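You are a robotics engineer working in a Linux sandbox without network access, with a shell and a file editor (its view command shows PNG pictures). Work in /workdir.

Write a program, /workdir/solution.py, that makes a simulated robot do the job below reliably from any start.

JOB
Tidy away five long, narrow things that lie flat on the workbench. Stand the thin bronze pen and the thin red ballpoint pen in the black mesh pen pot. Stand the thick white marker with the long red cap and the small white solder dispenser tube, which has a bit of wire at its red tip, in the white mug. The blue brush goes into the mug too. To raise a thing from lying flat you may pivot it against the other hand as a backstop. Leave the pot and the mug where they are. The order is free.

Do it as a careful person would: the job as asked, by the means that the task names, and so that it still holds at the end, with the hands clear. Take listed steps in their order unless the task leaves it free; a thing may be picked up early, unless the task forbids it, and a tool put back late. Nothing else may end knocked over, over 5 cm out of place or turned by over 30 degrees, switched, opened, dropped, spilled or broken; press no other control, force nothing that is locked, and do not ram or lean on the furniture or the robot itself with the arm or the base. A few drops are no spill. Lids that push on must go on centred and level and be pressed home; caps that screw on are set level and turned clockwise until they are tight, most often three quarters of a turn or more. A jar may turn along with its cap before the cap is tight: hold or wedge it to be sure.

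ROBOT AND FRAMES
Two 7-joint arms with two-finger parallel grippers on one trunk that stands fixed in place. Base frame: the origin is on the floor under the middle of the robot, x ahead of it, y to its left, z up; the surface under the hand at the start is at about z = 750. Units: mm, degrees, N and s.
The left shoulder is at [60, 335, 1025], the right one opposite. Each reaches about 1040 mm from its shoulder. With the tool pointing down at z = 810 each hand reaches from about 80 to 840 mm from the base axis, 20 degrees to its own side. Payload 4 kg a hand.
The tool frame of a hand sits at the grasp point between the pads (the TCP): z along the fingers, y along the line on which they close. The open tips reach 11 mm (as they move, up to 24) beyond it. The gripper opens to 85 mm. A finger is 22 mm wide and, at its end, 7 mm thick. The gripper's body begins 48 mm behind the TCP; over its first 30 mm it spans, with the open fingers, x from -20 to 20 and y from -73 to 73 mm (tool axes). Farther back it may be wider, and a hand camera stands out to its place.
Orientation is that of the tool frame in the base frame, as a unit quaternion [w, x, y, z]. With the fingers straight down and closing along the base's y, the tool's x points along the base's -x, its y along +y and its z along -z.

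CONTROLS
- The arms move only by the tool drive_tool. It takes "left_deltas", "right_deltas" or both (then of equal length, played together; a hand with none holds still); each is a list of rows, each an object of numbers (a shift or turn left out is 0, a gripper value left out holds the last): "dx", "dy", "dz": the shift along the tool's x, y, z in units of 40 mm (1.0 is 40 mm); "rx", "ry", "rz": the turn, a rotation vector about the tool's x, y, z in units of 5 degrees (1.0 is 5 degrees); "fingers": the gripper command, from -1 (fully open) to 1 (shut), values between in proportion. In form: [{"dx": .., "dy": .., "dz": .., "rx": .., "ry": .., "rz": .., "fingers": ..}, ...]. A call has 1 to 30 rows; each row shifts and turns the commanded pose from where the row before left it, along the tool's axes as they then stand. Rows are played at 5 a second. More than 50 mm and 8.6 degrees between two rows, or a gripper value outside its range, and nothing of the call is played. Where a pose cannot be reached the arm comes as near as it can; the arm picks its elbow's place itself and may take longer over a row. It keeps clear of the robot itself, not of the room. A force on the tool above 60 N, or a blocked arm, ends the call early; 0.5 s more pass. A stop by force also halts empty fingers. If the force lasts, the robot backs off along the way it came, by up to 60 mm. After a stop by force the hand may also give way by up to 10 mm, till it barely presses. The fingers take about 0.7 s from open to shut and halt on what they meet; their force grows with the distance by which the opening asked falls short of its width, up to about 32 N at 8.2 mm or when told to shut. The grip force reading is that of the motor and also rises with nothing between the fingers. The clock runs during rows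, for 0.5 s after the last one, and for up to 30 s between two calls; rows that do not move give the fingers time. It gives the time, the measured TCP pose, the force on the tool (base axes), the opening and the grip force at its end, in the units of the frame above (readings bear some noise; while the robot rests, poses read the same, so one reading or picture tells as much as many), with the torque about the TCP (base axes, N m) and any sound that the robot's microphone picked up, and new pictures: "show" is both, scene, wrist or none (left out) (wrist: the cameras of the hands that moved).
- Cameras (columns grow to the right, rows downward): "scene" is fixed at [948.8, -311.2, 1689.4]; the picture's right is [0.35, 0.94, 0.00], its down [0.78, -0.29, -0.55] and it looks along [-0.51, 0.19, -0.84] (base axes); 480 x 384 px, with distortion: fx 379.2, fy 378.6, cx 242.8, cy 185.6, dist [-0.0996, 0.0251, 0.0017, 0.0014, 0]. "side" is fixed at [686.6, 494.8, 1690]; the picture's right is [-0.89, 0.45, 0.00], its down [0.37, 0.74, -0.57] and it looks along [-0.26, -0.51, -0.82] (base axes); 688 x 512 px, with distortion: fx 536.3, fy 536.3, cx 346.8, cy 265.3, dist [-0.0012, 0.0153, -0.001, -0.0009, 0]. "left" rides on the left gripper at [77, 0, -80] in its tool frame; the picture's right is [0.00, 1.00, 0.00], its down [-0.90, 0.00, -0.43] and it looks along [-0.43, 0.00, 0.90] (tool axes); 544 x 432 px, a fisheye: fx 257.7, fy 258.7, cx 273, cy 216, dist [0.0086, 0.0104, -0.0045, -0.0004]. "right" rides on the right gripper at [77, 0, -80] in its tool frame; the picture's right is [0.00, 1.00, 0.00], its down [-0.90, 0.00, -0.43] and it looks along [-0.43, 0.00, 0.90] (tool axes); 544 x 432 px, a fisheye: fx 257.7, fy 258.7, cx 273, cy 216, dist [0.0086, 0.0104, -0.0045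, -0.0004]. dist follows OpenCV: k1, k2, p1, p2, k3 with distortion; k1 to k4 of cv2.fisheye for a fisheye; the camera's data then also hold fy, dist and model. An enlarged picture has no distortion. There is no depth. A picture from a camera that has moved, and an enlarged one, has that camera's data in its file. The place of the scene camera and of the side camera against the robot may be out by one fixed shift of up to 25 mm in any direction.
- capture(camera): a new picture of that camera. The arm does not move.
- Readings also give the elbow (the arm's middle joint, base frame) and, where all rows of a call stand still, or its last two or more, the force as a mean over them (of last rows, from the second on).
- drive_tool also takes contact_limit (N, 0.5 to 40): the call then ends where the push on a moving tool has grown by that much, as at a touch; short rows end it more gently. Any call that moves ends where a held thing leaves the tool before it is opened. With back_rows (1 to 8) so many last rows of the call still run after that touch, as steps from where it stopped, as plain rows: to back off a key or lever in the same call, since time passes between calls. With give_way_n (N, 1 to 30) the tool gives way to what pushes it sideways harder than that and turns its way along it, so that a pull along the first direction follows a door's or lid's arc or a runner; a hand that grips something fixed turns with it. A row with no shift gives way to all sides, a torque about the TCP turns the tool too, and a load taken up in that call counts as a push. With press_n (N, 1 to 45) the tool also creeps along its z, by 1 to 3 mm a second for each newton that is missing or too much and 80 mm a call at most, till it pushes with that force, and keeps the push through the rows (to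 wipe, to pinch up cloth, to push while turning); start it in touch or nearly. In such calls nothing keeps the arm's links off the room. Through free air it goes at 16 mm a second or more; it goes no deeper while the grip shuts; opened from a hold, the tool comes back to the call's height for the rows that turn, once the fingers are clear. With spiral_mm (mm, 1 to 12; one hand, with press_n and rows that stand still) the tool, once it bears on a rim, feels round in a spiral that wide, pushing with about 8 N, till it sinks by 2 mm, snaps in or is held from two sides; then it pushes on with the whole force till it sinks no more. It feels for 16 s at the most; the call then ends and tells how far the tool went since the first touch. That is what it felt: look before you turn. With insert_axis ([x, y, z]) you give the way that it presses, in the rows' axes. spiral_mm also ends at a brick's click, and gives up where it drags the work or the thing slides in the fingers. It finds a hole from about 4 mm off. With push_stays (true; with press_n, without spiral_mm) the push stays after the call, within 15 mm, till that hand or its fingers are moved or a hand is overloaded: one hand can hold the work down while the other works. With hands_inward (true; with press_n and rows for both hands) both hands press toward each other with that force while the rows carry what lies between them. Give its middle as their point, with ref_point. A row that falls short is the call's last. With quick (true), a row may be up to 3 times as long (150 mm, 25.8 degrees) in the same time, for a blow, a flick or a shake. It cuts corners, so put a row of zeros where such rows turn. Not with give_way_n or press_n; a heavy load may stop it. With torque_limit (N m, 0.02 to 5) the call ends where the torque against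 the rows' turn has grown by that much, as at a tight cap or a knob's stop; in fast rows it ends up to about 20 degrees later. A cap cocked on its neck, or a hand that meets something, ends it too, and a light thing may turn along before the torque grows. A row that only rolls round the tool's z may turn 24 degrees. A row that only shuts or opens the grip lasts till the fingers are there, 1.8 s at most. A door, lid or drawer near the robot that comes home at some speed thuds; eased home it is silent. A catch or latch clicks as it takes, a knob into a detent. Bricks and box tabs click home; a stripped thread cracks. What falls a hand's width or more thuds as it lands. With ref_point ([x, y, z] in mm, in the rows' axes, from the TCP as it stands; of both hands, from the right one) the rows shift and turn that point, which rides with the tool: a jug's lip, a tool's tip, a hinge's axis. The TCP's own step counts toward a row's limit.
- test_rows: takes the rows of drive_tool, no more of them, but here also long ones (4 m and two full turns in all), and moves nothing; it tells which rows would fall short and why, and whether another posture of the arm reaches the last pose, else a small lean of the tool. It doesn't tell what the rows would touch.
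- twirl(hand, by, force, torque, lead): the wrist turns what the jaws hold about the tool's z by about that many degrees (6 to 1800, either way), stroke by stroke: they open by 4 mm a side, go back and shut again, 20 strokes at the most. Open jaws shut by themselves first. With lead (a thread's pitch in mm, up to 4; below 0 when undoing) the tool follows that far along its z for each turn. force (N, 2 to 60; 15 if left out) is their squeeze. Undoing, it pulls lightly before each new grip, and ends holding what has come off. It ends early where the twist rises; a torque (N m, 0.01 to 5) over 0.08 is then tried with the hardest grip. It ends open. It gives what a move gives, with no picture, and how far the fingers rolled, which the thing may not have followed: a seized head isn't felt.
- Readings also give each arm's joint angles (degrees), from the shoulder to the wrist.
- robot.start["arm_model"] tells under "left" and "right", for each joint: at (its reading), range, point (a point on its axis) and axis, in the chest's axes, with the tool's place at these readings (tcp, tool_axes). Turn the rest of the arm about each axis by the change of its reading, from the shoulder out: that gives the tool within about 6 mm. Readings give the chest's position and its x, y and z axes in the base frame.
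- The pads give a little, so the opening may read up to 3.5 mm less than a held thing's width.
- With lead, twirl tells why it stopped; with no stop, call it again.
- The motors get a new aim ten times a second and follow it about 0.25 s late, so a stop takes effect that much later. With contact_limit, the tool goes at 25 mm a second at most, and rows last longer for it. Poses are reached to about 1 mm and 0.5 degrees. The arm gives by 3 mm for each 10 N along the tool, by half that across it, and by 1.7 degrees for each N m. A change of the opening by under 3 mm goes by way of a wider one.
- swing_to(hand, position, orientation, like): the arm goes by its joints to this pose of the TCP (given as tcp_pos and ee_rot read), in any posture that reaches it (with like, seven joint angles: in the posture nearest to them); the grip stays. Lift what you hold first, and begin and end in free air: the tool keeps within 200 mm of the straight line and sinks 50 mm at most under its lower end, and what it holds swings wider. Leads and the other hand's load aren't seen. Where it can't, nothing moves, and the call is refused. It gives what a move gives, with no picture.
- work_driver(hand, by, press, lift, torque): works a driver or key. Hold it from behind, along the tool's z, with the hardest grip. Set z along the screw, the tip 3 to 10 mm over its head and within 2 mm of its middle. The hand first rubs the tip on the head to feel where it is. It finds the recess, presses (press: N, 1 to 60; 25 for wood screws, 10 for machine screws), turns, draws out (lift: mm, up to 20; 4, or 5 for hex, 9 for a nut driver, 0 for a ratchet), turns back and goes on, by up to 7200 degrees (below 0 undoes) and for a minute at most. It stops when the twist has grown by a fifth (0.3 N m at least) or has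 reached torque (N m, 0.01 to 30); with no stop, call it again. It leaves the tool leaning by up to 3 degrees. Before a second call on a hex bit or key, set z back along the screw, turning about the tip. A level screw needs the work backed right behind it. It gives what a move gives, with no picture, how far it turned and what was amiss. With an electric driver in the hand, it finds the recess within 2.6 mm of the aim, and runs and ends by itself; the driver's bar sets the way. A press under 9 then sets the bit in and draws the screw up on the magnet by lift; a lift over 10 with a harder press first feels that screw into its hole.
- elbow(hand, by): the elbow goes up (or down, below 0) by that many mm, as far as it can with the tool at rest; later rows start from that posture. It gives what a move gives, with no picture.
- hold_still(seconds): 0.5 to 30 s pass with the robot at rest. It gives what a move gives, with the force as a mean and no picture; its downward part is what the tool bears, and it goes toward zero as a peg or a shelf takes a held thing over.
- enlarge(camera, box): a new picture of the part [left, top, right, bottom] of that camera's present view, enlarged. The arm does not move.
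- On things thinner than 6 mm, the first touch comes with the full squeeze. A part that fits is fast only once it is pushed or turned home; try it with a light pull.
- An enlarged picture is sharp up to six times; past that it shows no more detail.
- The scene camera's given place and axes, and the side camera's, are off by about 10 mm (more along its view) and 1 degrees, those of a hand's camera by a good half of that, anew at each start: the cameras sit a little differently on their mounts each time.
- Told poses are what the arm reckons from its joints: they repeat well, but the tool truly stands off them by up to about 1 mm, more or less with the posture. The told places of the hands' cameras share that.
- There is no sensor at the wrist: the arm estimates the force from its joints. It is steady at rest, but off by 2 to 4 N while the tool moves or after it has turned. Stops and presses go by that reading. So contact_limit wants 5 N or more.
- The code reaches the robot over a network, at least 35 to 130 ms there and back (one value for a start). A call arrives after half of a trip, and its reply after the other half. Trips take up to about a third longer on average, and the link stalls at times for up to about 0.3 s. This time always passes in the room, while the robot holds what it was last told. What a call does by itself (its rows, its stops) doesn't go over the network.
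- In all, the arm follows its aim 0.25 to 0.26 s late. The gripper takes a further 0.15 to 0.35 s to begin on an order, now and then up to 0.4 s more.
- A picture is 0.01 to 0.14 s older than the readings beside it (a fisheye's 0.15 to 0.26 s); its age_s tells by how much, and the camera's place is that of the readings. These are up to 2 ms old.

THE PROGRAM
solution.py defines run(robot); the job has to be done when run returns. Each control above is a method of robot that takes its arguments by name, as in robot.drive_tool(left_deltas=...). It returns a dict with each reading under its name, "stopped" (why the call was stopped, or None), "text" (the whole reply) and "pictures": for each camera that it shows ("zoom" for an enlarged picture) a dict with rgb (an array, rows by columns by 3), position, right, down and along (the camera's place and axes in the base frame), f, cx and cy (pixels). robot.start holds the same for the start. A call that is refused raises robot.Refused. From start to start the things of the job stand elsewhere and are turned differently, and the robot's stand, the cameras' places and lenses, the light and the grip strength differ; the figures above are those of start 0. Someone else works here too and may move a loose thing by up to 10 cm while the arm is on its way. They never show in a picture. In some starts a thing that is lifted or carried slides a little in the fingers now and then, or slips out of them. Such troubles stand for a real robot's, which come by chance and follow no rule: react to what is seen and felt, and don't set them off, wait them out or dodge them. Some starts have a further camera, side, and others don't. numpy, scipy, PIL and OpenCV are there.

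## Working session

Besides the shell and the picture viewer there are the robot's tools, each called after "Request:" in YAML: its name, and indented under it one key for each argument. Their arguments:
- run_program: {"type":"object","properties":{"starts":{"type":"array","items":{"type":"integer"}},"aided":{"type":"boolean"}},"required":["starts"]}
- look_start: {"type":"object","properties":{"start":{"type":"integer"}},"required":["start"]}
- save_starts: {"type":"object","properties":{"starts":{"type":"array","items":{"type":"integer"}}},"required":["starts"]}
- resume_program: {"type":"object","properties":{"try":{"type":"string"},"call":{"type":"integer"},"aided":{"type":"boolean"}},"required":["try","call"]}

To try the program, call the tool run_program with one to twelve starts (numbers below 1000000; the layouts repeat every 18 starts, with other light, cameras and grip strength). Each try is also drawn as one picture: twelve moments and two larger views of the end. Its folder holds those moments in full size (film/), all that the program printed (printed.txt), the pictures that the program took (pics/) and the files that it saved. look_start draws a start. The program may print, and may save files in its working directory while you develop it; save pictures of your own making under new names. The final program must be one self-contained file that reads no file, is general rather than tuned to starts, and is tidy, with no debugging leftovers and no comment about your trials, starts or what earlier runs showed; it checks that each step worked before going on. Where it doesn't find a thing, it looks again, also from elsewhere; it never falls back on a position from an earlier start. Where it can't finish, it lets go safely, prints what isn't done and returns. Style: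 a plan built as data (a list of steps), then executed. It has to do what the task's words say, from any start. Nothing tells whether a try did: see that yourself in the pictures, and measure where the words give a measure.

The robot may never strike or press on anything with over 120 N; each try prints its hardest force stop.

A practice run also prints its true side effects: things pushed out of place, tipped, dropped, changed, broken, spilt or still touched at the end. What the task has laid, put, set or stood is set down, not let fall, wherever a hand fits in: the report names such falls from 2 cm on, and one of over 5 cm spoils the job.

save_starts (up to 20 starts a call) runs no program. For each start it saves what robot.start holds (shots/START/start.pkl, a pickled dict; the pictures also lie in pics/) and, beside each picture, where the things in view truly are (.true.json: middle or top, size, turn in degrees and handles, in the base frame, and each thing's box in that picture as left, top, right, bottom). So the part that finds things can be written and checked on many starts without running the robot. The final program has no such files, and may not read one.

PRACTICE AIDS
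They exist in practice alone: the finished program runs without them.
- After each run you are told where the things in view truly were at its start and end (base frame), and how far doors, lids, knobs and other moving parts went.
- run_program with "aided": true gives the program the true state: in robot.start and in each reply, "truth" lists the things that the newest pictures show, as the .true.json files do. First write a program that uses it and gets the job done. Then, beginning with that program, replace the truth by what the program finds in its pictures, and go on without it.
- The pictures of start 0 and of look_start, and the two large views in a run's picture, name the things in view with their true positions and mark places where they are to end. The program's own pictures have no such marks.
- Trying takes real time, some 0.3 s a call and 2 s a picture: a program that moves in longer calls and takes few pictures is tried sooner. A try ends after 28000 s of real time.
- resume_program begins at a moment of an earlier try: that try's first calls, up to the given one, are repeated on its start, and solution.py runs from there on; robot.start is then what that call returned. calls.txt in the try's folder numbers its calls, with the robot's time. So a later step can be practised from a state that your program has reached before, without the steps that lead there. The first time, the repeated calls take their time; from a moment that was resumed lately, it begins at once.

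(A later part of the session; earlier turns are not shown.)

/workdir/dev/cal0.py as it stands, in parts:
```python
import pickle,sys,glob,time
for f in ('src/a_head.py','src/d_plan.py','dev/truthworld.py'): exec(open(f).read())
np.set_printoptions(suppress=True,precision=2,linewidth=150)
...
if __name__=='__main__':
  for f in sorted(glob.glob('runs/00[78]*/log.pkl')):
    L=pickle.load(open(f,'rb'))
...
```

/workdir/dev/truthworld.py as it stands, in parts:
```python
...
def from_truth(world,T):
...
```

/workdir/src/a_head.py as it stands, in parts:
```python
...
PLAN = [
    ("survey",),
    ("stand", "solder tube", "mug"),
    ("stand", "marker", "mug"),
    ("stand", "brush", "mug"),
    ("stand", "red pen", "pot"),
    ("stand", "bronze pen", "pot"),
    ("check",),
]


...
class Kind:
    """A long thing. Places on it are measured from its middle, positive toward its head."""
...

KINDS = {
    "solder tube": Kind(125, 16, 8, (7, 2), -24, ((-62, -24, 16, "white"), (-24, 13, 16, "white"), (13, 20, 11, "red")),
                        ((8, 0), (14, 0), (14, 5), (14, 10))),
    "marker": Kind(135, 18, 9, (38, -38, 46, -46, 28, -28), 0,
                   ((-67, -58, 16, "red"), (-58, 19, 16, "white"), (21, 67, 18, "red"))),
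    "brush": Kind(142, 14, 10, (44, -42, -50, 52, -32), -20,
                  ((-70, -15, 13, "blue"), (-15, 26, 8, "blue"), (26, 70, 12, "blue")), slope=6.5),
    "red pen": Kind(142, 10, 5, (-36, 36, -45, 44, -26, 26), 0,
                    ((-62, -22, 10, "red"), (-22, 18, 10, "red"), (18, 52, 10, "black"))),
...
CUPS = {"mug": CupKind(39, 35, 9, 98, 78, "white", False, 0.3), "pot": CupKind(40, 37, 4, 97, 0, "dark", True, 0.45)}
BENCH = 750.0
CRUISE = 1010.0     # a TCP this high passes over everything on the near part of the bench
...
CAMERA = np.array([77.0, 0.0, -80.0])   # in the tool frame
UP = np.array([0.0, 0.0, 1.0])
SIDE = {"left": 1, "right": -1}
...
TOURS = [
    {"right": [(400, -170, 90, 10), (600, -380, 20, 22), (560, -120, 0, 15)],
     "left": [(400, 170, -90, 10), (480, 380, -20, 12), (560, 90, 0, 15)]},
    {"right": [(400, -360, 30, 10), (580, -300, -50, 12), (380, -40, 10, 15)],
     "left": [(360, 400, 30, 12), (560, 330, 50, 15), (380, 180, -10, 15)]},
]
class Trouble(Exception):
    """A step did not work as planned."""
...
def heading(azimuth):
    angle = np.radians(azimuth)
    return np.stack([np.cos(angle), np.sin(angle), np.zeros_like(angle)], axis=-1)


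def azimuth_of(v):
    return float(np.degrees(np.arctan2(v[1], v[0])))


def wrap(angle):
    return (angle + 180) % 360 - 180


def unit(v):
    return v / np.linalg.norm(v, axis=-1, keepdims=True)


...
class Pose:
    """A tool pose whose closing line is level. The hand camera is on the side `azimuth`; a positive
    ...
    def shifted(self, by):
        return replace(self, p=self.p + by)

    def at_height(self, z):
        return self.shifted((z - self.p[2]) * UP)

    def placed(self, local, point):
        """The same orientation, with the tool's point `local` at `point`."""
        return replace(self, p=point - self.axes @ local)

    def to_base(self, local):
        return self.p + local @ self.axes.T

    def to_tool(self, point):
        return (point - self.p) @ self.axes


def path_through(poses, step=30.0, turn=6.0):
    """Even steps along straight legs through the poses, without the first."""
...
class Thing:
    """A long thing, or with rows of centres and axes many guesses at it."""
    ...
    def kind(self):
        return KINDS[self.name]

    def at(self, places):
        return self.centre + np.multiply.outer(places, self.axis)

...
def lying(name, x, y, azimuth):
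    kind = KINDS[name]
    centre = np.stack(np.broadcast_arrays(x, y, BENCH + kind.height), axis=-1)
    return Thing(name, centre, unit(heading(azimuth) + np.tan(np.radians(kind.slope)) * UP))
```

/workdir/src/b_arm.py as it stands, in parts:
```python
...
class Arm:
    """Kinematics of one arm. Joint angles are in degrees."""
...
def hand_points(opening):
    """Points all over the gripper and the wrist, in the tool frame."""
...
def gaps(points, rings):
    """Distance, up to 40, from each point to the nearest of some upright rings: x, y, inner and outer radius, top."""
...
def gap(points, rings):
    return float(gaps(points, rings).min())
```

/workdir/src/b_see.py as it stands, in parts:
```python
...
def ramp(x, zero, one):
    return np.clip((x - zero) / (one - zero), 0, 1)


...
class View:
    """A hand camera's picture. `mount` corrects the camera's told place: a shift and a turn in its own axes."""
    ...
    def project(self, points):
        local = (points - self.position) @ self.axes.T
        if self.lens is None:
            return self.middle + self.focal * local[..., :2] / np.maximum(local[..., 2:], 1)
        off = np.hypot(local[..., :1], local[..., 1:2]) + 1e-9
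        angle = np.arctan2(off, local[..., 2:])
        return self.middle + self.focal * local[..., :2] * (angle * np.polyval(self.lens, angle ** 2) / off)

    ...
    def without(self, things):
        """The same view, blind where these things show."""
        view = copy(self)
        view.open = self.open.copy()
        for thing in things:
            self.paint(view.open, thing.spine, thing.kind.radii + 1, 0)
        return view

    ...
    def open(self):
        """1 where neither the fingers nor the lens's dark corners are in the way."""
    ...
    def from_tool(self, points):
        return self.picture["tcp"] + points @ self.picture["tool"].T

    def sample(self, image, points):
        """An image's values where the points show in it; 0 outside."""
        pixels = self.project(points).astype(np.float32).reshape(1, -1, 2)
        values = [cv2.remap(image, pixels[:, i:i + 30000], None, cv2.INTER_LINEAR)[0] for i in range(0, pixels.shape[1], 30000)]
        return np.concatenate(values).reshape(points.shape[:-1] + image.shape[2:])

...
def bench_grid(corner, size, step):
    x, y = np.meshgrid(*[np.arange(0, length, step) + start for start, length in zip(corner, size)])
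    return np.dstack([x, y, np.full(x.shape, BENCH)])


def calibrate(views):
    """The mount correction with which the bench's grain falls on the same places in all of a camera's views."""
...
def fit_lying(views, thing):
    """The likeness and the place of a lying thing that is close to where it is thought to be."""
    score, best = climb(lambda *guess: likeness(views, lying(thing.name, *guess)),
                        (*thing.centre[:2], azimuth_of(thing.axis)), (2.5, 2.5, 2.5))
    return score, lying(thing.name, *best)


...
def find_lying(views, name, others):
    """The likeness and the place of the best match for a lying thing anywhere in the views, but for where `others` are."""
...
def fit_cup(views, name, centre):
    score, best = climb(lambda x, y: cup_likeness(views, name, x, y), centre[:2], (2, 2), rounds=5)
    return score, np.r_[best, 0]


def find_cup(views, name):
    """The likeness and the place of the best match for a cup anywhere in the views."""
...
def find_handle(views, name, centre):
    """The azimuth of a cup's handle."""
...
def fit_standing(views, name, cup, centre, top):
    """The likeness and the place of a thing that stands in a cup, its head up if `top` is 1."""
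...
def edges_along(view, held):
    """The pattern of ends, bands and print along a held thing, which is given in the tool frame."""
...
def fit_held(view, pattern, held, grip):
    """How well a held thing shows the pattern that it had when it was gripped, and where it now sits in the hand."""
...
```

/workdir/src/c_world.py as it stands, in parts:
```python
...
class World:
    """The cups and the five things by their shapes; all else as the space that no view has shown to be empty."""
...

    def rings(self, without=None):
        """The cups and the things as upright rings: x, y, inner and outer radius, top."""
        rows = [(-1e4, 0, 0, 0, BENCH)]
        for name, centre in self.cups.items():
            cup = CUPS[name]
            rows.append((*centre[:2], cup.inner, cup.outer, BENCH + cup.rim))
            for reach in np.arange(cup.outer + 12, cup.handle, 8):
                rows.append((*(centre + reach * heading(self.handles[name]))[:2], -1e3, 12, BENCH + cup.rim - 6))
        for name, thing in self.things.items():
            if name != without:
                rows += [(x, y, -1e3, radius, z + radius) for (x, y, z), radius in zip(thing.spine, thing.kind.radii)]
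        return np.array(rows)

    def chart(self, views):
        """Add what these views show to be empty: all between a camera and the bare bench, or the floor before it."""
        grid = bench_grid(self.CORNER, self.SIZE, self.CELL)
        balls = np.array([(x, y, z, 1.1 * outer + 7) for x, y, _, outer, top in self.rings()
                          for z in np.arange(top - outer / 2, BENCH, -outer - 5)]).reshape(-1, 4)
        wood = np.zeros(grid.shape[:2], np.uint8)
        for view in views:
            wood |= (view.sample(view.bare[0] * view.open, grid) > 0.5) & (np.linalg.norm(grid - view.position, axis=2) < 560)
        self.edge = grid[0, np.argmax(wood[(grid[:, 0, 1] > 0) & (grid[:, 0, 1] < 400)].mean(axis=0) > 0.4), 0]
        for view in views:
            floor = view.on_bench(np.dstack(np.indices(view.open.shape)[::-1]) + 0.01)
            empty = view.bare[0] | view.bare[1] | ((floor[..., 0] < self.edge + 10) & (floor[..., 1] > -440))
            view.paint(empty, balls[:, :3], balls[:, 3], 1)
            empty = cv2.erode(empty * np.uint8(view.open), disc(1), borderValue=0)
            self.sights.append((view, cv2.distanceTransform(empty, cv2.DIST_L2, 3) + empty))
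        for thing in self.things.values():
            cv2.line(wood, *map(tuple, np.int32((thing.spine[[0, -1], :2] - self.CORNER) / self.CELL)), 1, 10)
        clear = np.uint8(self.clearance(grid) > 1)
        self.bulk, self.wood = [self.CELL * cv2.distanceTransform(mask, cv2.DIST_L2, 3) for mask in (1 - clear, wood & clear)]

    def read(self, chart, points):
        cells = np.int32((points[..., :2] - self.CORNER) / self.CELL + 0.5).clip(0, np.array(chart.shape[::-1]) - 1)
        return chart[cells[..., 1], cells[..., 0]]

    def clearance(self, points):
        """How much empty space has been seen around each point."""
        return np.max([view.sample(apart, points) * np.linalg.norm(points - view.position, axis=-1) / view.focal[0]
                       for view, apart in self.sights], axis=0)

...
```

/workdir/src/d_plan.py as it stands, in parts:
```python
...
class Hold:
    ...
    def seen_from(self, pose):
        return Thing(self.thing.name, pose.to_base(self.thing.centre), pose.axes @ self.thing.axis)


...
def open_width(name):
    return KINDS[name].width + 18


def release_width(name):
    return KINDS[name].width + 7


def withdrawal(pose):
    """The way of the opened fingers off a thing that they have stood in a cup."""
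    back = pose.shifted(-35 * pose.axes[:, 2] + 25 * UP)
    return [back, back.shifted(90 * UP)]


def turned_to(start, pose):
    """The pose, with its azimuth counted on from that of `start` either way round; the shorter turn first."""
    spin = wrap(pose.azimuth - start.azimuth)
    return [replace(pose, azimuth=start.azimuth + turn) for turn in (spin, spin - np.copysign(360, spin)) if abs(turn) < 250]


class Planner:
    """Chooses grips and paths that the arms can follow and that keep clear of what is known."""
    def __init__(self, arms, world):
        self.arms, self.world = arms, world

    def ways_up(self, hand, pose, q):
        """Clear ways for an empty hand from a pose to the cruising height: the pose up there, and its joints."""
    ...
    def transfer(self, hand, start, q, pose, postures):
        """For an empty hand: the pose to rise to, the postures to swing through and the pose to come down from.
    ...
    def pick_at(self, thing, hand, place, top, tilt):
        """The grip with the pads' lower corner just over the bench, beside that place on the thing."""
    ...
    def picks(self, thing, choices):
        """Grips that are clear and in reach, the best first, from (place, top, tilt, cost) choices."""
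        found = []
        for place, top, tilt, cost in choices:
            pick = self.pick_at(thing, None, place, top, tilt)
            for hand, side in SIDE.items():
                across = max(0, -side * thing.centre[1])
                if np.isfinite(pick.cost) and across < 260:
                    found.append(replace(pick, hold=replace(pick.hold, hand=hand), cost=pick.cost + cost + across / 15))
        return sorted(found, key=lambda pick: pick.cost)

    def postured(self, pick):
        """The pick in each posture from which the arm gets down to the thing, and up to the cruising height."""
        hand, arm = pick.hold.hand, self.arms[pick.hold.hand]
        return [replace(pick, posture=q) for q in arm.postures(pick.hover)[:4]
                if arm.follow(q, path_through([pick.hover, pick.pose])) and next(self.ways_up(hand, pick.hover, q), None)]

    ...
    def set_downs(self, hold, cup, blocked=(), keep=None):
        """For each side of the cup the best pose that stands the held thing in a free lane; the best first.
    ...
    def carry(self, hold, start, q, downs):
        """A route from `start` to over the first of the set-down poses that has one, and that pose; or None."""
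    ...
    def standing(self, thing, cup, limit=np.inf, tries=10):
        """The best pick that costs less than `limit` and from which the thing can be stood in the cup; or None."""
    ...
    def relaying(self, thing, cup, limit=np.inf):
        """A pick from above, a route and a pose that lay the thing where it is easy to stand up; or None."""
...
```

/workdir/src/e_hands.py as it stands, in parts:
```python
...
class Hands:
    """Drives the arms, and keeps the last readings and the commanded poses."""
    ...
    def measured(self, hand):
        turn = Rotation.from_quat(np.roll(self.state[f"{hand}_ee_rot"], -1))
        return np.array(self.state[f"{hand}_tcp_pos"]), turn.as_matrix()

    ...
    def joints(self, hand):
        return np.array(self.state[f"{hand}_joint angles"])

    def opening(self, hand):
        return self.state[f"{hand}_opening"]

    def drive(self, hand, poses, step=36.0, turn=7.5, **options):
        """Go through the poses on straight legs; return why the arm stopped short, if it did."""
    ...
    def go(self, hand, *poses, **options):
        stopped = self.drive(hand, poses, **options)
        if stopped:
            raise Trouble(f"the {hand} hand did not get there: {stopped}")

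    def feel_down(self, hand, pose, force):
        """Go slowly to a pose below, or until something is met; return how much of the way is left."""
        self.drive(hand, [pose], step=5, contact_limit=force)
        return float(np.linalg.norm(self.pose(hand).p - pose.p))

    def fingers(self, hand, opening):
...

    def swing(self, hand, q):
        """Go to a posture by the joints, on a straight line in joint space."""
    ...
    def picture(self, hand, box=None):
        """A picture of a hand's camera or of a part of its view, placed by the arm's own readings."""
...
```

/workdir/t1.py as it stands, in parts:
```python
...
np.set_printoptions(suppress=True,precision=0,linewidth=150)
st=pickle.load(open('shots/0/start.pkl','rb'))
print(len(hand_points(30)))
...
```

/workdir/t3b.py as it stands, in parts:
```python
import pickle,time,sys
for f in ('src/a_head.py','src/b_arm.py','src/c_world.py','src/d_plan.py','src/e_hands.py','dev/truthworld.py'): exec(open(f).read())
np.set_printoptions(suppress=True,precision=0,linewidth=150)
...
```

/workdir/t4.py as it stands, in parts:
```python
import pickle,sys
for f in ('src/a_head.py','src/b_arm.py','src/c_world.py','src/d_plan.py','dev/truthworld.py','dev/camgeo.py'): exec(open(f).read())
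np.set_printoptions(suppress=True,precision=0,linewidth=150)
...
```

```bash
cd /workdir; export OMP_NUM_THREADS=1; cat > src/f_job.py <<'E'
# ---------------------------------------------------------------- the job

class Job:
    """The steps of the plan, and what they need."""

    def __init__(self, robot):
        self.hands, self.world = Hands(robot), World()
        self.planner = Planner(self.hands.arms, self.world)
        self.mounts = {}    # hand -> the correction of its camera's place
        self.hand = "right"  # the one at work; the other is parked
        self.hold = None    # what it holds
        self.trail = []     # the poses that it has come through since it gripped that
        self.unseen = set()  # things that were let go in a cup but not seen there

    # ---- getting about

    def travel(self, hand, pose, posture=None):
        """Take an empty hand to a pose by way of the cruising height."""
        hands = self.hands
        postures = hands.arms[hand].postures(pose, near=hands.joints(hand)) if posture is None else [posture]
        up, stops, high = self.planner.transfer(hand, hands.pose(hand), hands.joints(hand), pose, postures)
        if np.linalg.norm(up.p - hands.pose(hand).p) > 1:
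            hands.go(hand, up)
        for stop in stops:
            hands.swing(hand, stop)
        if high is not pose:
            hands.go(hand, pose)

    def park(self, hand):
        pose = Pose(np.array([280.0, 600 * SIDE[hand], 1100]), -30 * SIDE[hand], 0)
        if np.linalg.norm(self.hands.pose(hand).p - pose.p) > 20:
            self.travel(hand, pose)

    def work_with(self, hand):
        self.park("left" if hand == "right" else "right")
        self.hand = hand

    # ---- looking

    def look(self, box=None):
        return View(self.hands.picture(self.hand, box), self.mounts.get(self.hand, np.zeros(6)))

    def tour(self, viewpoints):
        """Views over the bench from both hands. A hand's first views also calibrate its camera."""
        views = []
        for hand in sorted(SIDE, key=lambda hand: hand != self.hand):
            self.work_with(hand)
            taken = []
            for x, y, azimuth, tilt in viewpoints[hand]:
                self.travel(hand, Pose(np.array([x, y, CRUISE + 20]), azimuth, tilt))
                if self.hands.opening(hand) < 80:
                    self.hands.fingers(hand, 85)
                taken.append(self.look())
            if hand not in self.mounts:
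                self.mounts[hand] = calibrate(taken)
            views += [View(view.picture, self.mounts[hand]) for view in taken]
        return views

    def spot(self, views, name):
        """Note where the views show a cup, or a thing lying on the bench; return whether they do."""
        world = self.world
        if name in CUPS:
            score, centre = find_cup(views, name)
            if score < CUPS[name].evident:
                return False
            world.place_cup(name, centre)
            world.handles[name] = find_handle(views, name, centre)
        else:
            score, thing = find_lying(views, name, [thing for other, thing in world.things.items() if other != name])
            if score < 0.42:
                return False
            world.things[name] = thing
            world.inside.pop(name, None)
            self.unseen.discard(name)
        return True

    def survey(self):
        """Find the cups and all that isn't known to be in them, looking again from elsewhere for what is missing."""
        world, views = self.world, []
        missing = list(CUPS) + [name for name in KINDS if name not in world.inside or name in self.unseen]
        world.things = {name: world.things[name] for name in world.inside}
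        for viewpoints in TOURS:
            views += self.tour(viewpoints)
            missing = [name for name in missing if not self.spot(views, name)]
            if not missing:
                break
        world.chart(views)

    def inspect(self, cup, views=()):
        """Look into a cup from three sides, and note how its things stand."""
        world, hand, views = self.world, self.hand, list(views)
        arm, centre = self.hands.arms[hand], world.cups[cup]
        for side in (0, 120, 240):
            eye = centre + 45 * heading(side) + (BENCH + 320) * UP
            poses = [Pose(eye, azimuth, tilt).placed(CAMERA, eye)
                     for azimuth, tilt in product((self.hands.pose(hand).azimuth, azimuth_of(eye - arm.shoulder)), (3, 18, 32))]
            for pose in islice(filter(arm.postures, poses), 1):
                self.travel(hand, pose)
                whole = self.look()
                corner = np.clip(whole.project(centre + (BENCH + 75) * UP) - 85, 0, np.array(whole.rgb.shape[1::-1]) - 170)
                views += [whole, self.look(box=[int(value) for value in (*corner, *(corner + 170))])]
        score, centre = fit_cup(views, cup, centre)
        if score > CUPS[cup].evident:
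            world.place_cup(cup, centre)
        for name in [name for name in KINDS if world.inside.get(name) == cup]:
            score, thing = fit_standing(views, name, cup, world.cups[cup], np.sign(world.things[name].axis[2]))
            if score > 0.17:
                world.things[name] = thing
                views = [view.without([thing]) for view in views]
                self.unseen.discard(name)
            else:
                self.unseen.add(name)

    def confirm(self, pick):
        """The pick, set right by a close look at its thing."""
        hold = pick.hold
        view, known = self.look(), self.world.things[hold.thing.name]
        score, seen = fit_lying([view], fit_lying([view], known)[1])
        if score < 0.3 or np.linalg.norm(seen.spine - known.spine, axis=1).max() > 14:
            raise Trouble(f"the {known.name} is not where it was")
        self.world.things[known.name] = seen
        better = self.planner.pick_at(seen, hold.hand, hold.place, hold.top, pick.pose.tilt)
        return replace(better, pose=turned_to(pick.pose, better.pose)[0])

    # ---- handling

    def check_grip(self):
        thing = self.hold.thing
        if not 4 < self.hands.opening(self.hand) < thing.kind.width + 7:
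            raise Trouble(f"the {thing.name} is not in the fingers")

    def take(self, pick):
        """Grip a lying thing."""
        hands, hand, name = self.hands, pick.hold.hand, pick.hold.thing.name
        self.work_with(hand)
        hands.fingers(hand, open_width(name))
        self.travel(hand, pick.hover, pick.posture)
        pick = self.confirm(pick)
        hands.go(hand, pick.hover, pick.pose.shifted(28 * UP), step=12, contact_limit=8)
        pick = self.confirm(pick)
        hands.go(hand, pick.pose.shifted(24 * UP))
        if hands.feel_down(hand, pick.pose, 6) > 4.5:
            raise Trouble(f"the fingers met something beside the {name}")
        hands.fingers(hand, 0)
        pose, thing = hands.pose(hand, near=pick.pose.azimuth), self.world.things[name]
        self.hold = replace(pick.hold, thing=Thing(name, pose.to_tool(thing.centre), thing.axis @ pose.axes))
        self.trail = [pose]
        self.check_grip()

    def bring(self, route):
        for pose in route:
            for leg in path_through([self.trail[-1], pose], 700, 130):
                self.hands.go(self.hand, leg)
                self.trail.append(leg)
                self.check_grip()

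    def lay_down(self, pose):
        """Lower the held thing onto the bench, and let go."""
        name, laid = self.hold.thing.name, self.hold.seen_from(pose)
        self.hands.feel_down(self.hand, pose, 6)
        self.hands.fingers(self.hand, open_width(name))
        self.world.things[name], self.hold = lying(name, *laid.centre[:2], azimuth_of(laid.axis)), None
        self.hands.go(self.hand, pose.shifted(105 * UP))

    def lower_into(self, cup):
        """Turn the thing that has just been gripped upright and lower it to the cup's floor, in a free lane."""
        hands, planner, hand = self.hands, self.planner, self.hand
        gripped, blocked, end = self.hold.thing, [], None
        pattern = edges_along(self.look(), gripped)
        self.bring([self.trail[0].shifted(105 * UP)])
        for _ in range(7):
            downs = planner.set_downs(self.hold, cup, blocked, keep=end and end.azimuth)
            way = planner.carry(self.hold, self.trail[-1], hands.joints(hand), downs)
            if not way:
                break
            route, end = way
            self.bring(route)
            view, planned = self.look(), self.hold
            score, held = fit_held(view, pattern, gripped, planned.place)
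            if score < 0.4:
                raise Trouble(f"the {gripped.name} has slipped too far")
            self.hold = replace(planned, thing=held)
            score, centre = fit_cup([view], cup, self.world.cups[cup])
            if score < CUPS[cup].evident:
                raise Trouble(f"the {cup} is not where it was")
            shift = self.world.place_cup(cup, centre)
            if np.linalg.norm(self.hold.foot - planned.foot) > 4 or np.linalg.norm(shift) > 6:
                continue
            end = end.shifted(shift)
            hands.feel_down(hand, end, 5)
            self.check_grip()
            foot = hands.pose(hand).to_base(self.hold.foot)
            if foot[2] < BENCH + CUPS[cup].floor + 16:
                return
            blocked.append(foot)
            hands.go(hand, self.trail[-1], step=15)
        raise Trouble(f"there is no way into the {cup} for the {gripped.name}")

    def let_go_in(self, cup):
        hands, hand, name = self.hands, self.hand, self.hold.thing.name
        pose = hands.pose(hand)
        hands.fingers(hand, release_width(name))
        self.world.things[name], self.world.inside[name], self.hold = self.hold.seen_from(pose), cup, None
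        self.unseen.add(name)
        hands.go(hand, *withdrawal(pose), step=15)

    def free_hand(self):
        """After trouble: take what is still held back the way it came, open the fingers and rise off the bench."""
        hands, hand = self.hands, self.hand
        if self.hold and hands.opening(hand) > 1.5:
            for pose in self.trail[:0:-1]:
                hands.drive(hand, [pose])
            self.lay_down(self.trail[0])
        if self.hold:
            hands.fingers(hand, open_width(self.hold.thing.name))
            self.hold = None
        if hands.pose(hand).p[2] < BENCH + 120:
            hands.drive(hand, [hands.pose(hand).at_height(BENCH + 130)], step=15)

    # ---- the steps

    def stand(self, name, cup):
        """Stand a thing in a cup, first laying it elsewhere if it is hard to get at."""
        world, planner = self.world, self.planner
        for _ in range(8):
            if name in world.inside or name not in world.things or cup not in world.cups:
                return
            pick = planner.standing(world.things[name], cup)
            aside = None if pick and pick.cost < 35 else planner.relaying(world.things[name], cup, pick.cost - 10 if pick else np.inf)
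            if not pick and not aside:
                return
            try:
                if aside:
                    pick, route, end = aside
                    self.take(pick)
                    self.bring(route)
                    self.lay_down(end)
                else:
                    self.take(pick)
                    self.lower_into(cup)
                    self.let_go_in(cup)
                    self.inspect(cup, [self.look()])
                    if self.unseen:
                        self.survey()
            except Trouble as trouble:
                print(f"Trying again: {trouble}")
                planner.failed.append(pick.pose)
                self.free_hand()
                self.survey()

    def check(self):
        """Look into both cups once more, and make up for what is not in them."""
        for cup in self.world.cups:
            self.inspect(cup)
        if self.unseen or len(self.world.inside) < len(KINDS):
            self.survey()
            for step, *arguments in PLAN:
                if step == "stand":
                    self.stand(*arguments)

    def finish(self):
        """Take both hands out of the way."""
        self.free_hand()
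        for hand in SIDE:
            self.park(hand)

    def report(self):
        for name in KINDS:
            if name not in self.world.inside:
                print(f"Not done: the {name} is not put away.")
            elif name in self.unseen:
                print(f"Not sure: the {name} was let go in the {self.world.inside[name]}, but could not be seen there.")
            else:
                print(f"Done: the {name} stands in the {self.world.inside[name]}.")


def run(robot):
    job = Job(robot)
    for step, *arguments in PLAN:
        try:
            getattr(job, step)(*arguments)
        except Trouble as trouble:
            print(f"The step {(step, *arguments)} broke off: {trouble}")
    job.report()
E
python - <<'E'
s=open('/workdir/src/a_head.py').read()
s=s.replace('''    ("check",),
''','''    ("check",),
    ("finish",),
''')
# marker first in KINDS
a=s.index('    "solder tube": Kind('); b=s.index('    "marker": Kind('); c=s.index('    "red pen": Kind(')
s=s[:a]+s[b:c]+s[a:b]+s[c:]
s=s.replace('KINDS = {','# In the order in which they are looked for: what is easily told apart comes first.\nKINDS = {')
open('/workdir/src/a_head.py','w').write(s)
s=open('/workdir/src/c_world.py').read()
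s=s.replace('''    def rings(self''','''    def place_cup(self, cup, centre):
        """Move a cup, and with it what stands in it; return by how much."""
        shift, self.cups[cup] = centre - self.cups.get(cup, centre), centre
        for name in self.inside:
            if self.inside[name] == cup:
                self.things[name] = replace(self.things[name], centre=self.things[name].centre + shift)
        return shift

    def rings(self''')
s=s.replace('''"""Add what these views''','''"""Note what these views''').replace('''        wood = np.zeros(grid.shape[:2], np.uint8)
''','''        wood, self.sights = np.zeros(grid.shape[:2], np.uint8), []
''')
open('/workdir/src/c_world.py','w').write(s)
s=open('/workdir/src/d_plan.py').read()
s=s.replace('''        self.arms, self.world = arms, world
''','''        self.arms, self.world = arms, world
        self.failed = []    # the poses of picks that came to nothing
''')
s=s.replace('''            pick = self.pick_at(thing, None, place, top, tilt)
''','''            pick = self.pick_at(thing, None, place, top, tilt)
            cost += 10 * sum(np.linalg.norm(pose.p - pick.pose.p) < 6 for pose in self.failed)
''')
open('/workdir/src/d_plan.py','w').write(s)
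E
cat > dev/wrap.py <<'E'
# ======== dev wrapper: logs only, never feeds truth to the job
import pickle,time,sys,traceback
NAMES={"solder tube":"solder wire dispenser","marker":"marker pen","brush":"antistatic brush","red pen":"pen","bronze pen":"bronze pen","mug":"mug","pot":"pen pot"}
LOG=[]; TR={}; JOB=[]
np.set_printoptions(suppress=True,precision=1,linewidth=200)
def T(): return f"[{JOB[0].hands.state['t']:.0f}]"
_call=Hands.call
def call(s,control,**k):
    r=_call(s,control,**k); TR['n']=TR.get('n',0)+1
    if r.get('pictures'): TR['truth']=[t for t in r.get('truth',[]) if t['name'] in NAMES.values()]
    if r.get('stopped'): print('   STOP',T(),'call',TR['n'],control,str(r['stopped'])[:150])
    if 'sound' in r.get('text','').lower() or 'thud' in r.get('text',''): print('   SOUND',T(),[l for l in r['text'].split('\n') if 'ound' in l or 'thud' in l])
    return r
Hands.call=call
def tr(n):
    for t in TR.get('truth',[]):
        if t['name']==NAMES[n]: return t
def terr(n,c):
    t=tr(n)
    if not t: return ''
    u=np.array(t['centre'])
    if n=='mug': u=u-19*heading(t['yaw'])
    return (c-u)[:2 if n in CUPS else 3]
_look=Job.look
def look(s,box=None):
    v=_look(s,box); f=sys._getframe(1); tag=f.f_code.co_name
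    LOG.append(dict(tag=tag,cam=s.hand,pic=v.picture,truth=TR.get('truth',[]),mount=s.mounts.get(s.hand),inside=dict(s.world.inside),call=TR['n'],
        things={k:(t.centre,t.axis) for k,t in s.world.things.items()},cups=dict(s.world.cups),joints=s.hands.joints(s.hand),name=TR.get('name'),
        hold=s.hold and (s.hold.thing.centre,s.hold.thing.axis,s.hold.place,s.hold.top)))
    return v
Job.look=look
def wrapf(name,show):
    f=globals()[name]
    def g(*a,**k):
        r=f(*a,**k); who=sys._getframe(1).f_code.co_name
        if who in('spot','confirm','inspect','lower_into'): show(who,r,*a)
        return r
    globals()[name]=g
wrapf('find_lying',lambda w,r,v,n,o:print(f'   find {n} {r[0]:.2f}',r[1].centre[:2],round(azimuth_of(r[1].axis)),terr(n,r[1].centre)))
wrapf('find_cup',lambda w,r,v,n:print(f'   find {n} {r[0]:.2f}',r[1][:2],terr(n,r[1])))
wrapf('fit_lying',lambda w,r,v,t:print(f'   confirm {r[0]:.2f} by {np.linalg.norm(r[1].spine-t.spine,axis=1).max():.1f}',terr(t.name,r[1].centre)))
wrapf('fit_cup',lambda w,r,v,n,c:print(f'   {w} {n} {r[0]:.2f}',(r[1]-c)[:2],terr(n,r[1])))
wrapf('fit_standing',lambda w,r,v,n,*a:print(f'      in {n} {r[0]:.2f} lean {np.degrees(np.arccos(abs(r[1].axis[2]))):.0f}',terr(n,r[1].centre)))
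wrapf('fit_held',lambda w,r,v,p,g,pl:print(f'   held {r[0]:.2f} slide {(r[1].at(pl)-g.at(pl))@g.axis:.0f} turn {np.degrees(np.arcsin(r[1].axis@np.cross([0,1,0],g.axis))):.1f} open {v.picture["opening"]}',terr(g.name,v.from_tool(r[1].centre))))
_take=Job.take
def take(s,p):
    TR['name']=p.hold.thing.name; print(T(),'call',TR['n'],'TAKE',p.hold.thing.name,p.hold.hand,'place',p.hold.place,'top',p.hold.top,'tilt',p.pose.tilt,'az',round(p.pose.azimuth),'cost',round(p.cost)); _take(s,p); print('   grip',s.hands.opening(s.hand),'z',s.trail[0].p[2].round(1))
Job.take=take
_fd=Hands.feel_down
def fd(s,h,pose,force):
    j=JOB[0]
    if force==5:
        n=j.hold.thing.name; cup=[c for st,*c in PLAN if c and c[0]==n][0][1]; R=j.world.rings(without=n); sp=j.hold.seen_from(pose).spine
        print('   down az',round(pose.azimuth),'lean',round(pose.tilt-j.hold.upright_tilt),'foot',(pose.to_base(j.hold.foot)-j.world.cups[cup]).round(),'lane',(gaps(sp,R)-j.hold.thing.kind.radii).min().round(1),'hand',round(gap(pose.to_base(hand_points(release_width(n))),R),1))
    r=_fd(s,h,pose,force)
    if r>.1: print('   left',round(r,1))
    return r
Hands.feel_down=fd
_ld=Job.lay_down
def ld(s,pose): print(T(),'LAY',pose.p,round(pose.azimuth)); _ld(s,pose)
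Job.lay_down=ld
_init=Job.__init__
def init(s,r): _init(s,r); JOB.append(s)
Job.__init__=init
_run=run
def run(robot):
    try: _run(robot); print('END',T(),'calls',TR['n'],'cpu',round(time.process_time()))
    except Exception: print(traceback.format_exc())
    finally:
        pickle.dump(LOG,open('log.pkl','wb')); print(' '*3000)
E
cat > build.sh <<'E'
#!/bin/bash
cd /workdir; cat src/a_head.py src/b_arm.py src/b_see.py src/c_world.py src/d_plan.py src/e_hands.py src/f_job.py > final.py
if [ "$1" = final ]; then cp final.py solution.py; else cat final.py dev/wrap.py $2 > solution.py; fi
python -c "import ast;ast.parse(open('solution.py').read())"
E
chmod +x build.sh; cat > dev/surveyonly.py <<'E'
def _both(s):
    s.survey(); s.tour(TOURS[1])
Job.both=_both
PLAN[:]=[("both",)]
E
./build.sh dev dev/surveyonly.py; tail -c 300 src/b_arm.py | cat -A | tail -3; grep -n "Refused" -r start0 2>/dev/null | head -2
cat > dev/lib.py <<'E'
import pickle,sys,glob,time,os,json
for f in ('src/a_head.py','src/b_arm.py','src/b_see.py','src/c_world.py','src/d_plan.py','src/e_hands.py','src/f_job.py','dev/truthworld.py'): exec(compile(open(f).read(),f,'exec'))
np.set_printoptions(suppress=True,precision=1,linewidth=190)
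def logs(pat):
    for f in sorted(glob.glob(pat+'/log.pkl'),key=lambda f:(f[:8],int(f.split('start')[1].split('/')[0].split('_')[0]))):
        L=pickle.load(open(f,'rb'))
        if 'aim' in L[0]:
            M=pickle.load(open(f.replace('log.pkl','mount.pkl'),'rb')); L=[e for e in L if e['cam'] in SIDE]
            for e in L:
                st=e['state']; cam=e['cam']; p,R=np.array(st[cam+'_tcp_pos']),Rotation.from_quat(np.roll(st[cam+'_ee_rot'],-1)).as_matrix()
                e['pic'].update(position=p+R@CAMERA,tcp=p,tool=R,opening=st[cam+'_opening']); e['tag']={'survey':'tour'}.get(e['tag'],e['tag'])
        else:
            M={e['cam']:e['mount'] for e in L if e['mount'] is not None}
        for e in L: e['view']=View(e['pic'],M.get(e['cam'],np.zeros(6)))
        yield f[5:-8],L
class TW:
    def __init__(s,T): s.cups={};s.things={};s.inside={}; from_truth(s,T)
def err(t,u): d=t.centre-u.centre; return np.array([d@u.axis,d@np.cross(UP,u.axis),wrap(azimuth_of(t.axis)-azimuth_of(u.axis))]).round(1)
def strip(v,t,k=2):
    side=unit(np.cross(t.axis,t.centre-v.position)); U,V=np.meshgrid(np.arange(-85,85,1/k),np.arange(-20,20,1/k))
    return v.sample(v.rgb,t.at(U)+V[...,None]*side)[...,::-1].copy()
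def label(im,s): cv2.putText(im,s,(2,11),0,.42,(0,0,0),3); cv2.putText(im,s,(2,11),0,.42,(0,255,255),1); return im
def grid(ims,cols,out='v/a.png'):
    ims=ims+[ims[0]*0]*(-len(ims)%cols); cv2.imwrite(out,np.vstack([np.hstack(ims[i:i+cols]) for i in range(0,len(ims),cols)]))
def world_of(L,n=6):
    S=[e for e in L if e['tag']=='tour'][:n]; T=sum((e['truth'] for e in S),[]); w=World(); from_truth(w,T); w.handles={'mug':[t['yaw'] for t in T if t['name']=='mug'][0]}
    w.chart([e['view'] for e in S]); return w
ST=pickle.load(open('shots/0/start.pkl','rb'))
E
cat > t2.py <<'E'
exec(open('dev/lib.py').read())
for r,L in logs(sys.argv[1]):
    t=time.time(); w=world_of(L); print(r,'edge',w.edge,f'{time.time()-t:.1f}s'); pl=Planner({h:Arm(ST,h) for h in SIDE},w)
    for _,n,cup in PLAN[1:6]:
        t=time.time(); msg=''; pk=pl.standing(w.things[n],cup)
        if not pk or pk.cost>=35:
            a=pl.relaying(w.things[n],cup,pk.cost-10 if pk else np.inf); msg=f'(direct {pk and round(pk.cost)}) '
            if a:
                p,route,end=a; th=p.hold.seen_from(end); w.things[n]=th=lying(n,*th.centre[:2],azimuth_of(th.axis)); pk=pl.standing(th,cup)
                msg+=f'RELAY {p.hold.hand} {p.hold.place} t{p.pose.tilt} c{p.cost:.0f} h{route[0].p[2]:.0f} spin {end.azimuth-p.pose.azimuth:.0f} to {th.centre[:2].round()} {azimuth_of(th.axis):.0f}'
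        if pk:
            route,end=pl.carry(pk.hold,pk.hover,pk.posture,pl.set_downs(pk.hold,cup))
            print('   ',n,pk.hold.hand,pk.hold.place,pk.pose.tilt,f'cost {pk.cost:.0f} az {pk.pose.azimuth:.0f}->{end.azimuth:.0f} lean {end.tilt-pk.hold.upright_tilt:.0f}',msg,f'{time.time()-t:.1f}s')
            w.things[n]=pk.hold.seen_from(end); w.inside[n]=cup
        else: print('   ',n,'FAIL',msg,f'{time.time()-t:.1f}s')
E
timeout 550 python t2.py 'runs/00[78]*'
```

```text
    return float(gaps(points, rings).min())$
$
$
007_start0 edge 282.0 2.4s
    solder tube left 2 44 cost 6 az 90->-150 lean 14 (direct None) RELAY left -10 t0 c10 h820 spin -90 to [492. 250.] -90 3.8s
    marker left 46 52 cost 9 az 117->90 lean 0  1.5s
    brush left 44 52 cost 0 az 179->405 lean 0  1.8s
    red pen left -36 36 cost 29 az 161->195 lean 0  1.8s
    bronze pen right 32 52 cost 2 az 45->180 lean 0 (direct 60) RELAY right 14 t0 c7 h880 spin -182 to [717. -25.] -135 4.8s
008_start1 edge 330.0 2.4s
    solder tube left 7 52 cost 0 az -90->60 lean 14 (direct None) RELAY left -10 t28 c10 h823 spin 90 to [565. 100.] 90 3.9s
    marker left 38 44 cost 22 az 123->90 lean 0  1.0s
    brush left 44 44 cost 3 az 69->90 lean 0  0.8s
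    red pen right -36 52 cost 0 az 89->135 lean 0  0.4s
    bronze pen right 32 44 cost 10 az 45->120 lean 0 (direct 73) RELAY right 28 t0 c12 h945 spin -182 to [ 740. -100.] -135 10.8s
008_start2 edge 330.0 1.5s
    solder tube left 7 52 cost 1 az -135->60 lean 14 (direct None) RELAY left -24 t0 c0 h820 spin 45 to [490. 125.] 45 2.6s
    marker left 38 44 cost 3 az -55->-150 lean 0  0.9s
    brush left -42 52 cost 3 az -46->75 lean 0  0.7s
    red pen right 36 52 cost 8 az 102->135 lean 0  0.7s
    bronze pen right 32 36 cost 15 az -45->180 lean 0 (direct 57) RELAY right 0 t0 c6 h880 spin 88 to [ 765. -425.] 135 5.0s
008_start3 edge 282.0 1.9s
    solder tube left 2 44 cost 6 az -180->45 lean 14  1.8s
    marker left 38 52 cost 0 az 133->45 lean 0  0.9s
    brush left 44 44 cost 3 az -108->90 lean 0  1.1s
    red pen left -36 52 cost 6 az -90->60 lean 0  0.3s
    bronze pen right 32 36 cost 19 az -45->180 lean 0 (direct 57) RELAY right 0 t0 c5 h880 spin 88 to [ 717. -425.] 135 3.9s
008_start5 edge 330.0 1.6s
    solder tube right 7 52 cost 10 az 45->120 lean 14 (direct None) RELAY left -38 t0 c4 h820 spin 225 to [415. 150.] -135 3.8s
    marker left 38 52 cost 0 az 101->45 lean 0  0.6s
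    brush left 44 44 cost 3 az 90->120 lean 0 (direct None) RELAY left -20 t0 c0 h820 spin -86 to [540. 275.] -90 5.5s
    red pen left 36 52 cost 3 az -90->-135 lean 0 (direct None) RELAY left 0 t0 c0 h820 spin 123 to [415. 100.] 90 1.5s
    bronze pen left 32 52 cost 0 az -90->-180 lean 0 (direct 54) RELAY right 0 t0 c5 h945 spin 43 to [415. 100.] 90 4.2s
008_start7 edge 279.0 1.4s
    solder tube left 7 44 cost 6 az -180->60 lean 14  1.4s
    marker left 38 52 cost 0 az -90->-150 lean 0 (direct 93) RELAY left 28 t28 c25 h948 spin 226 to [464. 275.] 90 3.0s
    brush left -42 52 cost 3 az 77->75 lean 0  0.5s
    red pen left -36 44 cost 17 az -98->60 lean 0  0.5s
    bronze pen right 32 44 cost 10 az 45->180 lean 0 (direct None) RELAY right 0 t0 c5 h880 spin -182 to [714. -50.] -135 17.0s
008_start9 edge 330.0 1.7s
    solder tube right 7 52 cost 7 az 90->120 lean 14 (direct None) RELAY left -24 t0 c0 h820 spin -90 to [490. 100.] -90 4.9s
    marker left 38 52 cost 0 az -107->60 lean 0  1.5s
    brush left -42 44 cost 6 az 37->-210 lean 0  3.4s
    red pen right 36 52 cost 3 az 172->120 lean 0  0.5s
    bronze pen left 32 52 cost 0 az -90->-180 lean 0 (direct 57) RELAY right 14 t0 c10 h880 spin 43 to [565.  50.] 90 4.5s
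```

```bash
cd /workdir; export OMP_NUM_THREADS=1; cat > t17.py <<'E'
exec(open('dev/lib.py').read())
r,L=next(logs(sys.argv[1])); w=world_of(L); pl=Planner({h:Arm(ST,h) for h in SIDE},w); n=sys.argv[2]
for k in sys.argv[3:]: w.things.pop(k)
th=w.things[n]; k=th.kind; print(th)
for place in k.grips[:3]:
  for tilt in (52,44,36):
    p=pl.pick_at(th,'left',place,1 if place>k.middle else -1,tilt); P=p.pose.to_base(hand_points(open_width(n))); P=P[P[:,0]>w.edge]
    H=np.maximum(0,P[:,2]-BENCH)/(38+3*w.read(w.bulk,P)); R=ramp(w.clearance(P),7,1)/(1+H**3); i=R.argmax()
    print(place,tilt,round(p.cost,1),'gap',round(gap(P,w.rings(without=n))),'risk',R[i].round(2),P[i],w.read(w.bulk,P[i]),[len(pl.postured(replace(p,hold=replace(p.hold,hand=h)))) for h in SIDE])
im=np.dstack([np.clip(w.bulk*4,0,255),np.clip(w.wood*4,0,255),(w.bulk>0)*100]).astype(np.uint8)[::-1]; cv2.imwrite('v/a.png',cv2.resize(im,None,fx=2,fy=2))
E
python t17.py runs/008_start5 brush marker "solder tube"; python t17.py runs/008_start5 "red pen" marker "solder tube" brush;  python t17.py runs/008_start7 marker "solder tube"
```

```text
Thing(name='brush', centre=array([533., 269., 760.]), axis=array([ 1. , -0.1,  0.1]))
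44 52 10.6 gap 40 risk 0.11 [714.4 293.8 862.3] 5.73 [0, 0]
44 44 6.8 gap 40 risk 0.07 [666.  297.2 866.2] 4.1079 [0, 0]
44 36 6.4 gap 40 risk 0.06 [669.4 292.4 862.1] 2.865 [0, 0]
-42 52 0.0 gap 40 risk 0.0 [399.7 323.4 936.8] 0.0 [0, 0]
-42 44 0.0 gap 40 risk 0.01 [432.4 321.1 941.9] 0.0 [0, 0]
-42 36 0.0 gap 40 risk 0.01 [494.6 256.7 928.7] 0.0 [0, 0]
-50 52 0.0 gap 40 risk 0.0 [391.7 324.  936.8] 0.0 [0, 0]
-50 44 0.0 gap 40 risk 0.01 [418.5 322.1 948.2] 0.0 [0, 0]
-50 36 0.0 gap 40 risk 0.01 [430.8 321.3 944.3] 0.0 [0, 0]
Thing(name='red pen', centre=array([381.,  18., 755.]), axis=array([ 0.8, -0.5,  0. ]))
-36 52 0.0 gap 40 risk 0.0 [330.5  34.1 762.6] 0.0 [0, 0]
-36 44 0.0 gap 40 risk 0.0 [332.   33.1 764.6] 0.0 [0, 0]
-36 36 0.0 gap 40 risk 0.0 [333.7  32.  766.3] 0.0 [0, 0]
36 52 inf gap -2 risk 0.02 [ 652.7 -178.8  938.8] 4.1079 [0, 2]
36 44 inf gap -1 risk 0.01 [443.9 -76.5 948.2] 0.0 [0, 3]
36 36 inf gap -1 risk 0.01 [440.2 -74.1 938.6] 0.0 [2, 3]
-45 52 0.0 gap 40 risk 0.0 [335.6  30.8 750.8] 0.0 [0, 0]
-45 44 0.0 gap 40 risk 0.0 [330.   34.4 757.7] 0.0 [0, 0]
-45 36 0.0 gap 40 risk 0.0 [330.9  33.8 758.6] 0.0 [0, 0]
Thing(name='marker', centre=array([350., 282., 759.]), axis=array([-0.7, -0.7,  0. ]))
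38 52 72.3 gap 30 risk 0.72 [280.4 259.3 777.6] 0.0 [0, 0]
38 44 77.7 gap 37 risk 0.78 [280.1 247.9 775. ] 0.0 [0, 0]
38 36 67.4 gap 40 risk 0.67 [282.8 250.5 779.8] 0.0 [0, 0]
-38 52 98.5 gap 40 risk 0.98 [385.  290.7 759.5] 0.0 [2, 0]
-38 44 99.2 gap 40 risk 0.99 [394.6 300.1 757.7] 0.0 [3, 0]
-38 36 99.3 gap 40 risk 0.99 [383.4 289.3 757.3] 0.0 [4, 0]
46 52 85.5 gap 26 risk 0.86 [280.7 259.6 771. ] 0.0 [0, 0]
46 44 77.4 gap 32 risk 0.77 [282.9 261.7 773.5] 0.0 [0, 0]
46 36 67.4 gap 37 risk 0.67 [281.2 240.6 779.8] 0.0 [0, 0]
```

View /workdir/v/a.png

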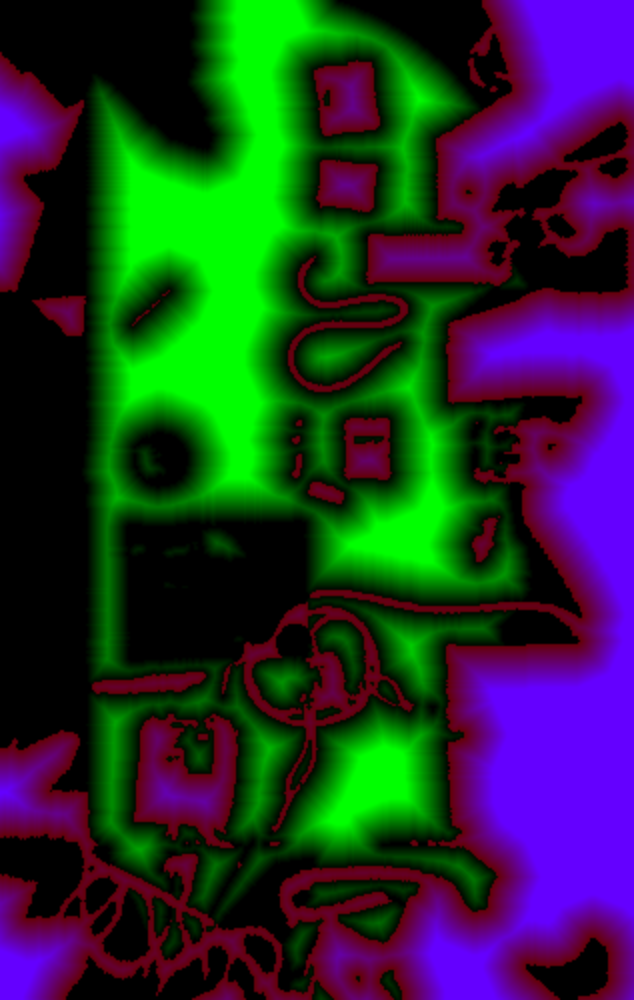

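```bash
cd /workdir; export OMP_NUM_THREADS=1; cat > t18.py <<'E'
exec(open('dev/lib.py').read())
r,L=next(logs(sys.argv[1])); w=world_of(L); c=w.things[sys.argv[2]].centre; ims=[]
for e,(v,ap) in zip(L,w.sights):
    print([ (t['centre'],t['yaw']) for t in e['truth'] if t['name']==NAMES[sys.argv[2]]])
    g=bench_grid(c[:2]-100,(200,200),.8)+5*UP; im=v.sample(v.rgb,g)[...,::-1].copy(); m=v.sample(ap,g)>.5; im[~m]=im[~m]*.5+np.array([120,0,120]); ims.append(im[::-1])
grid(ims,6)
E
python t18.py runs/008_start7 marker
```

```text
[([350.0, 282.0, 759.0], -136.0)]
[([350.0, 282.0, 759.0], -136.0)]
[([350.0, 282.0, 759.0], -136.0)]
[([350.0, 282.0, 759.0], -136.0)]
[([350.0, 282.0, 759.0], -136.0)]
[([350.0, 282.0, 759.0], -136.0)]
```

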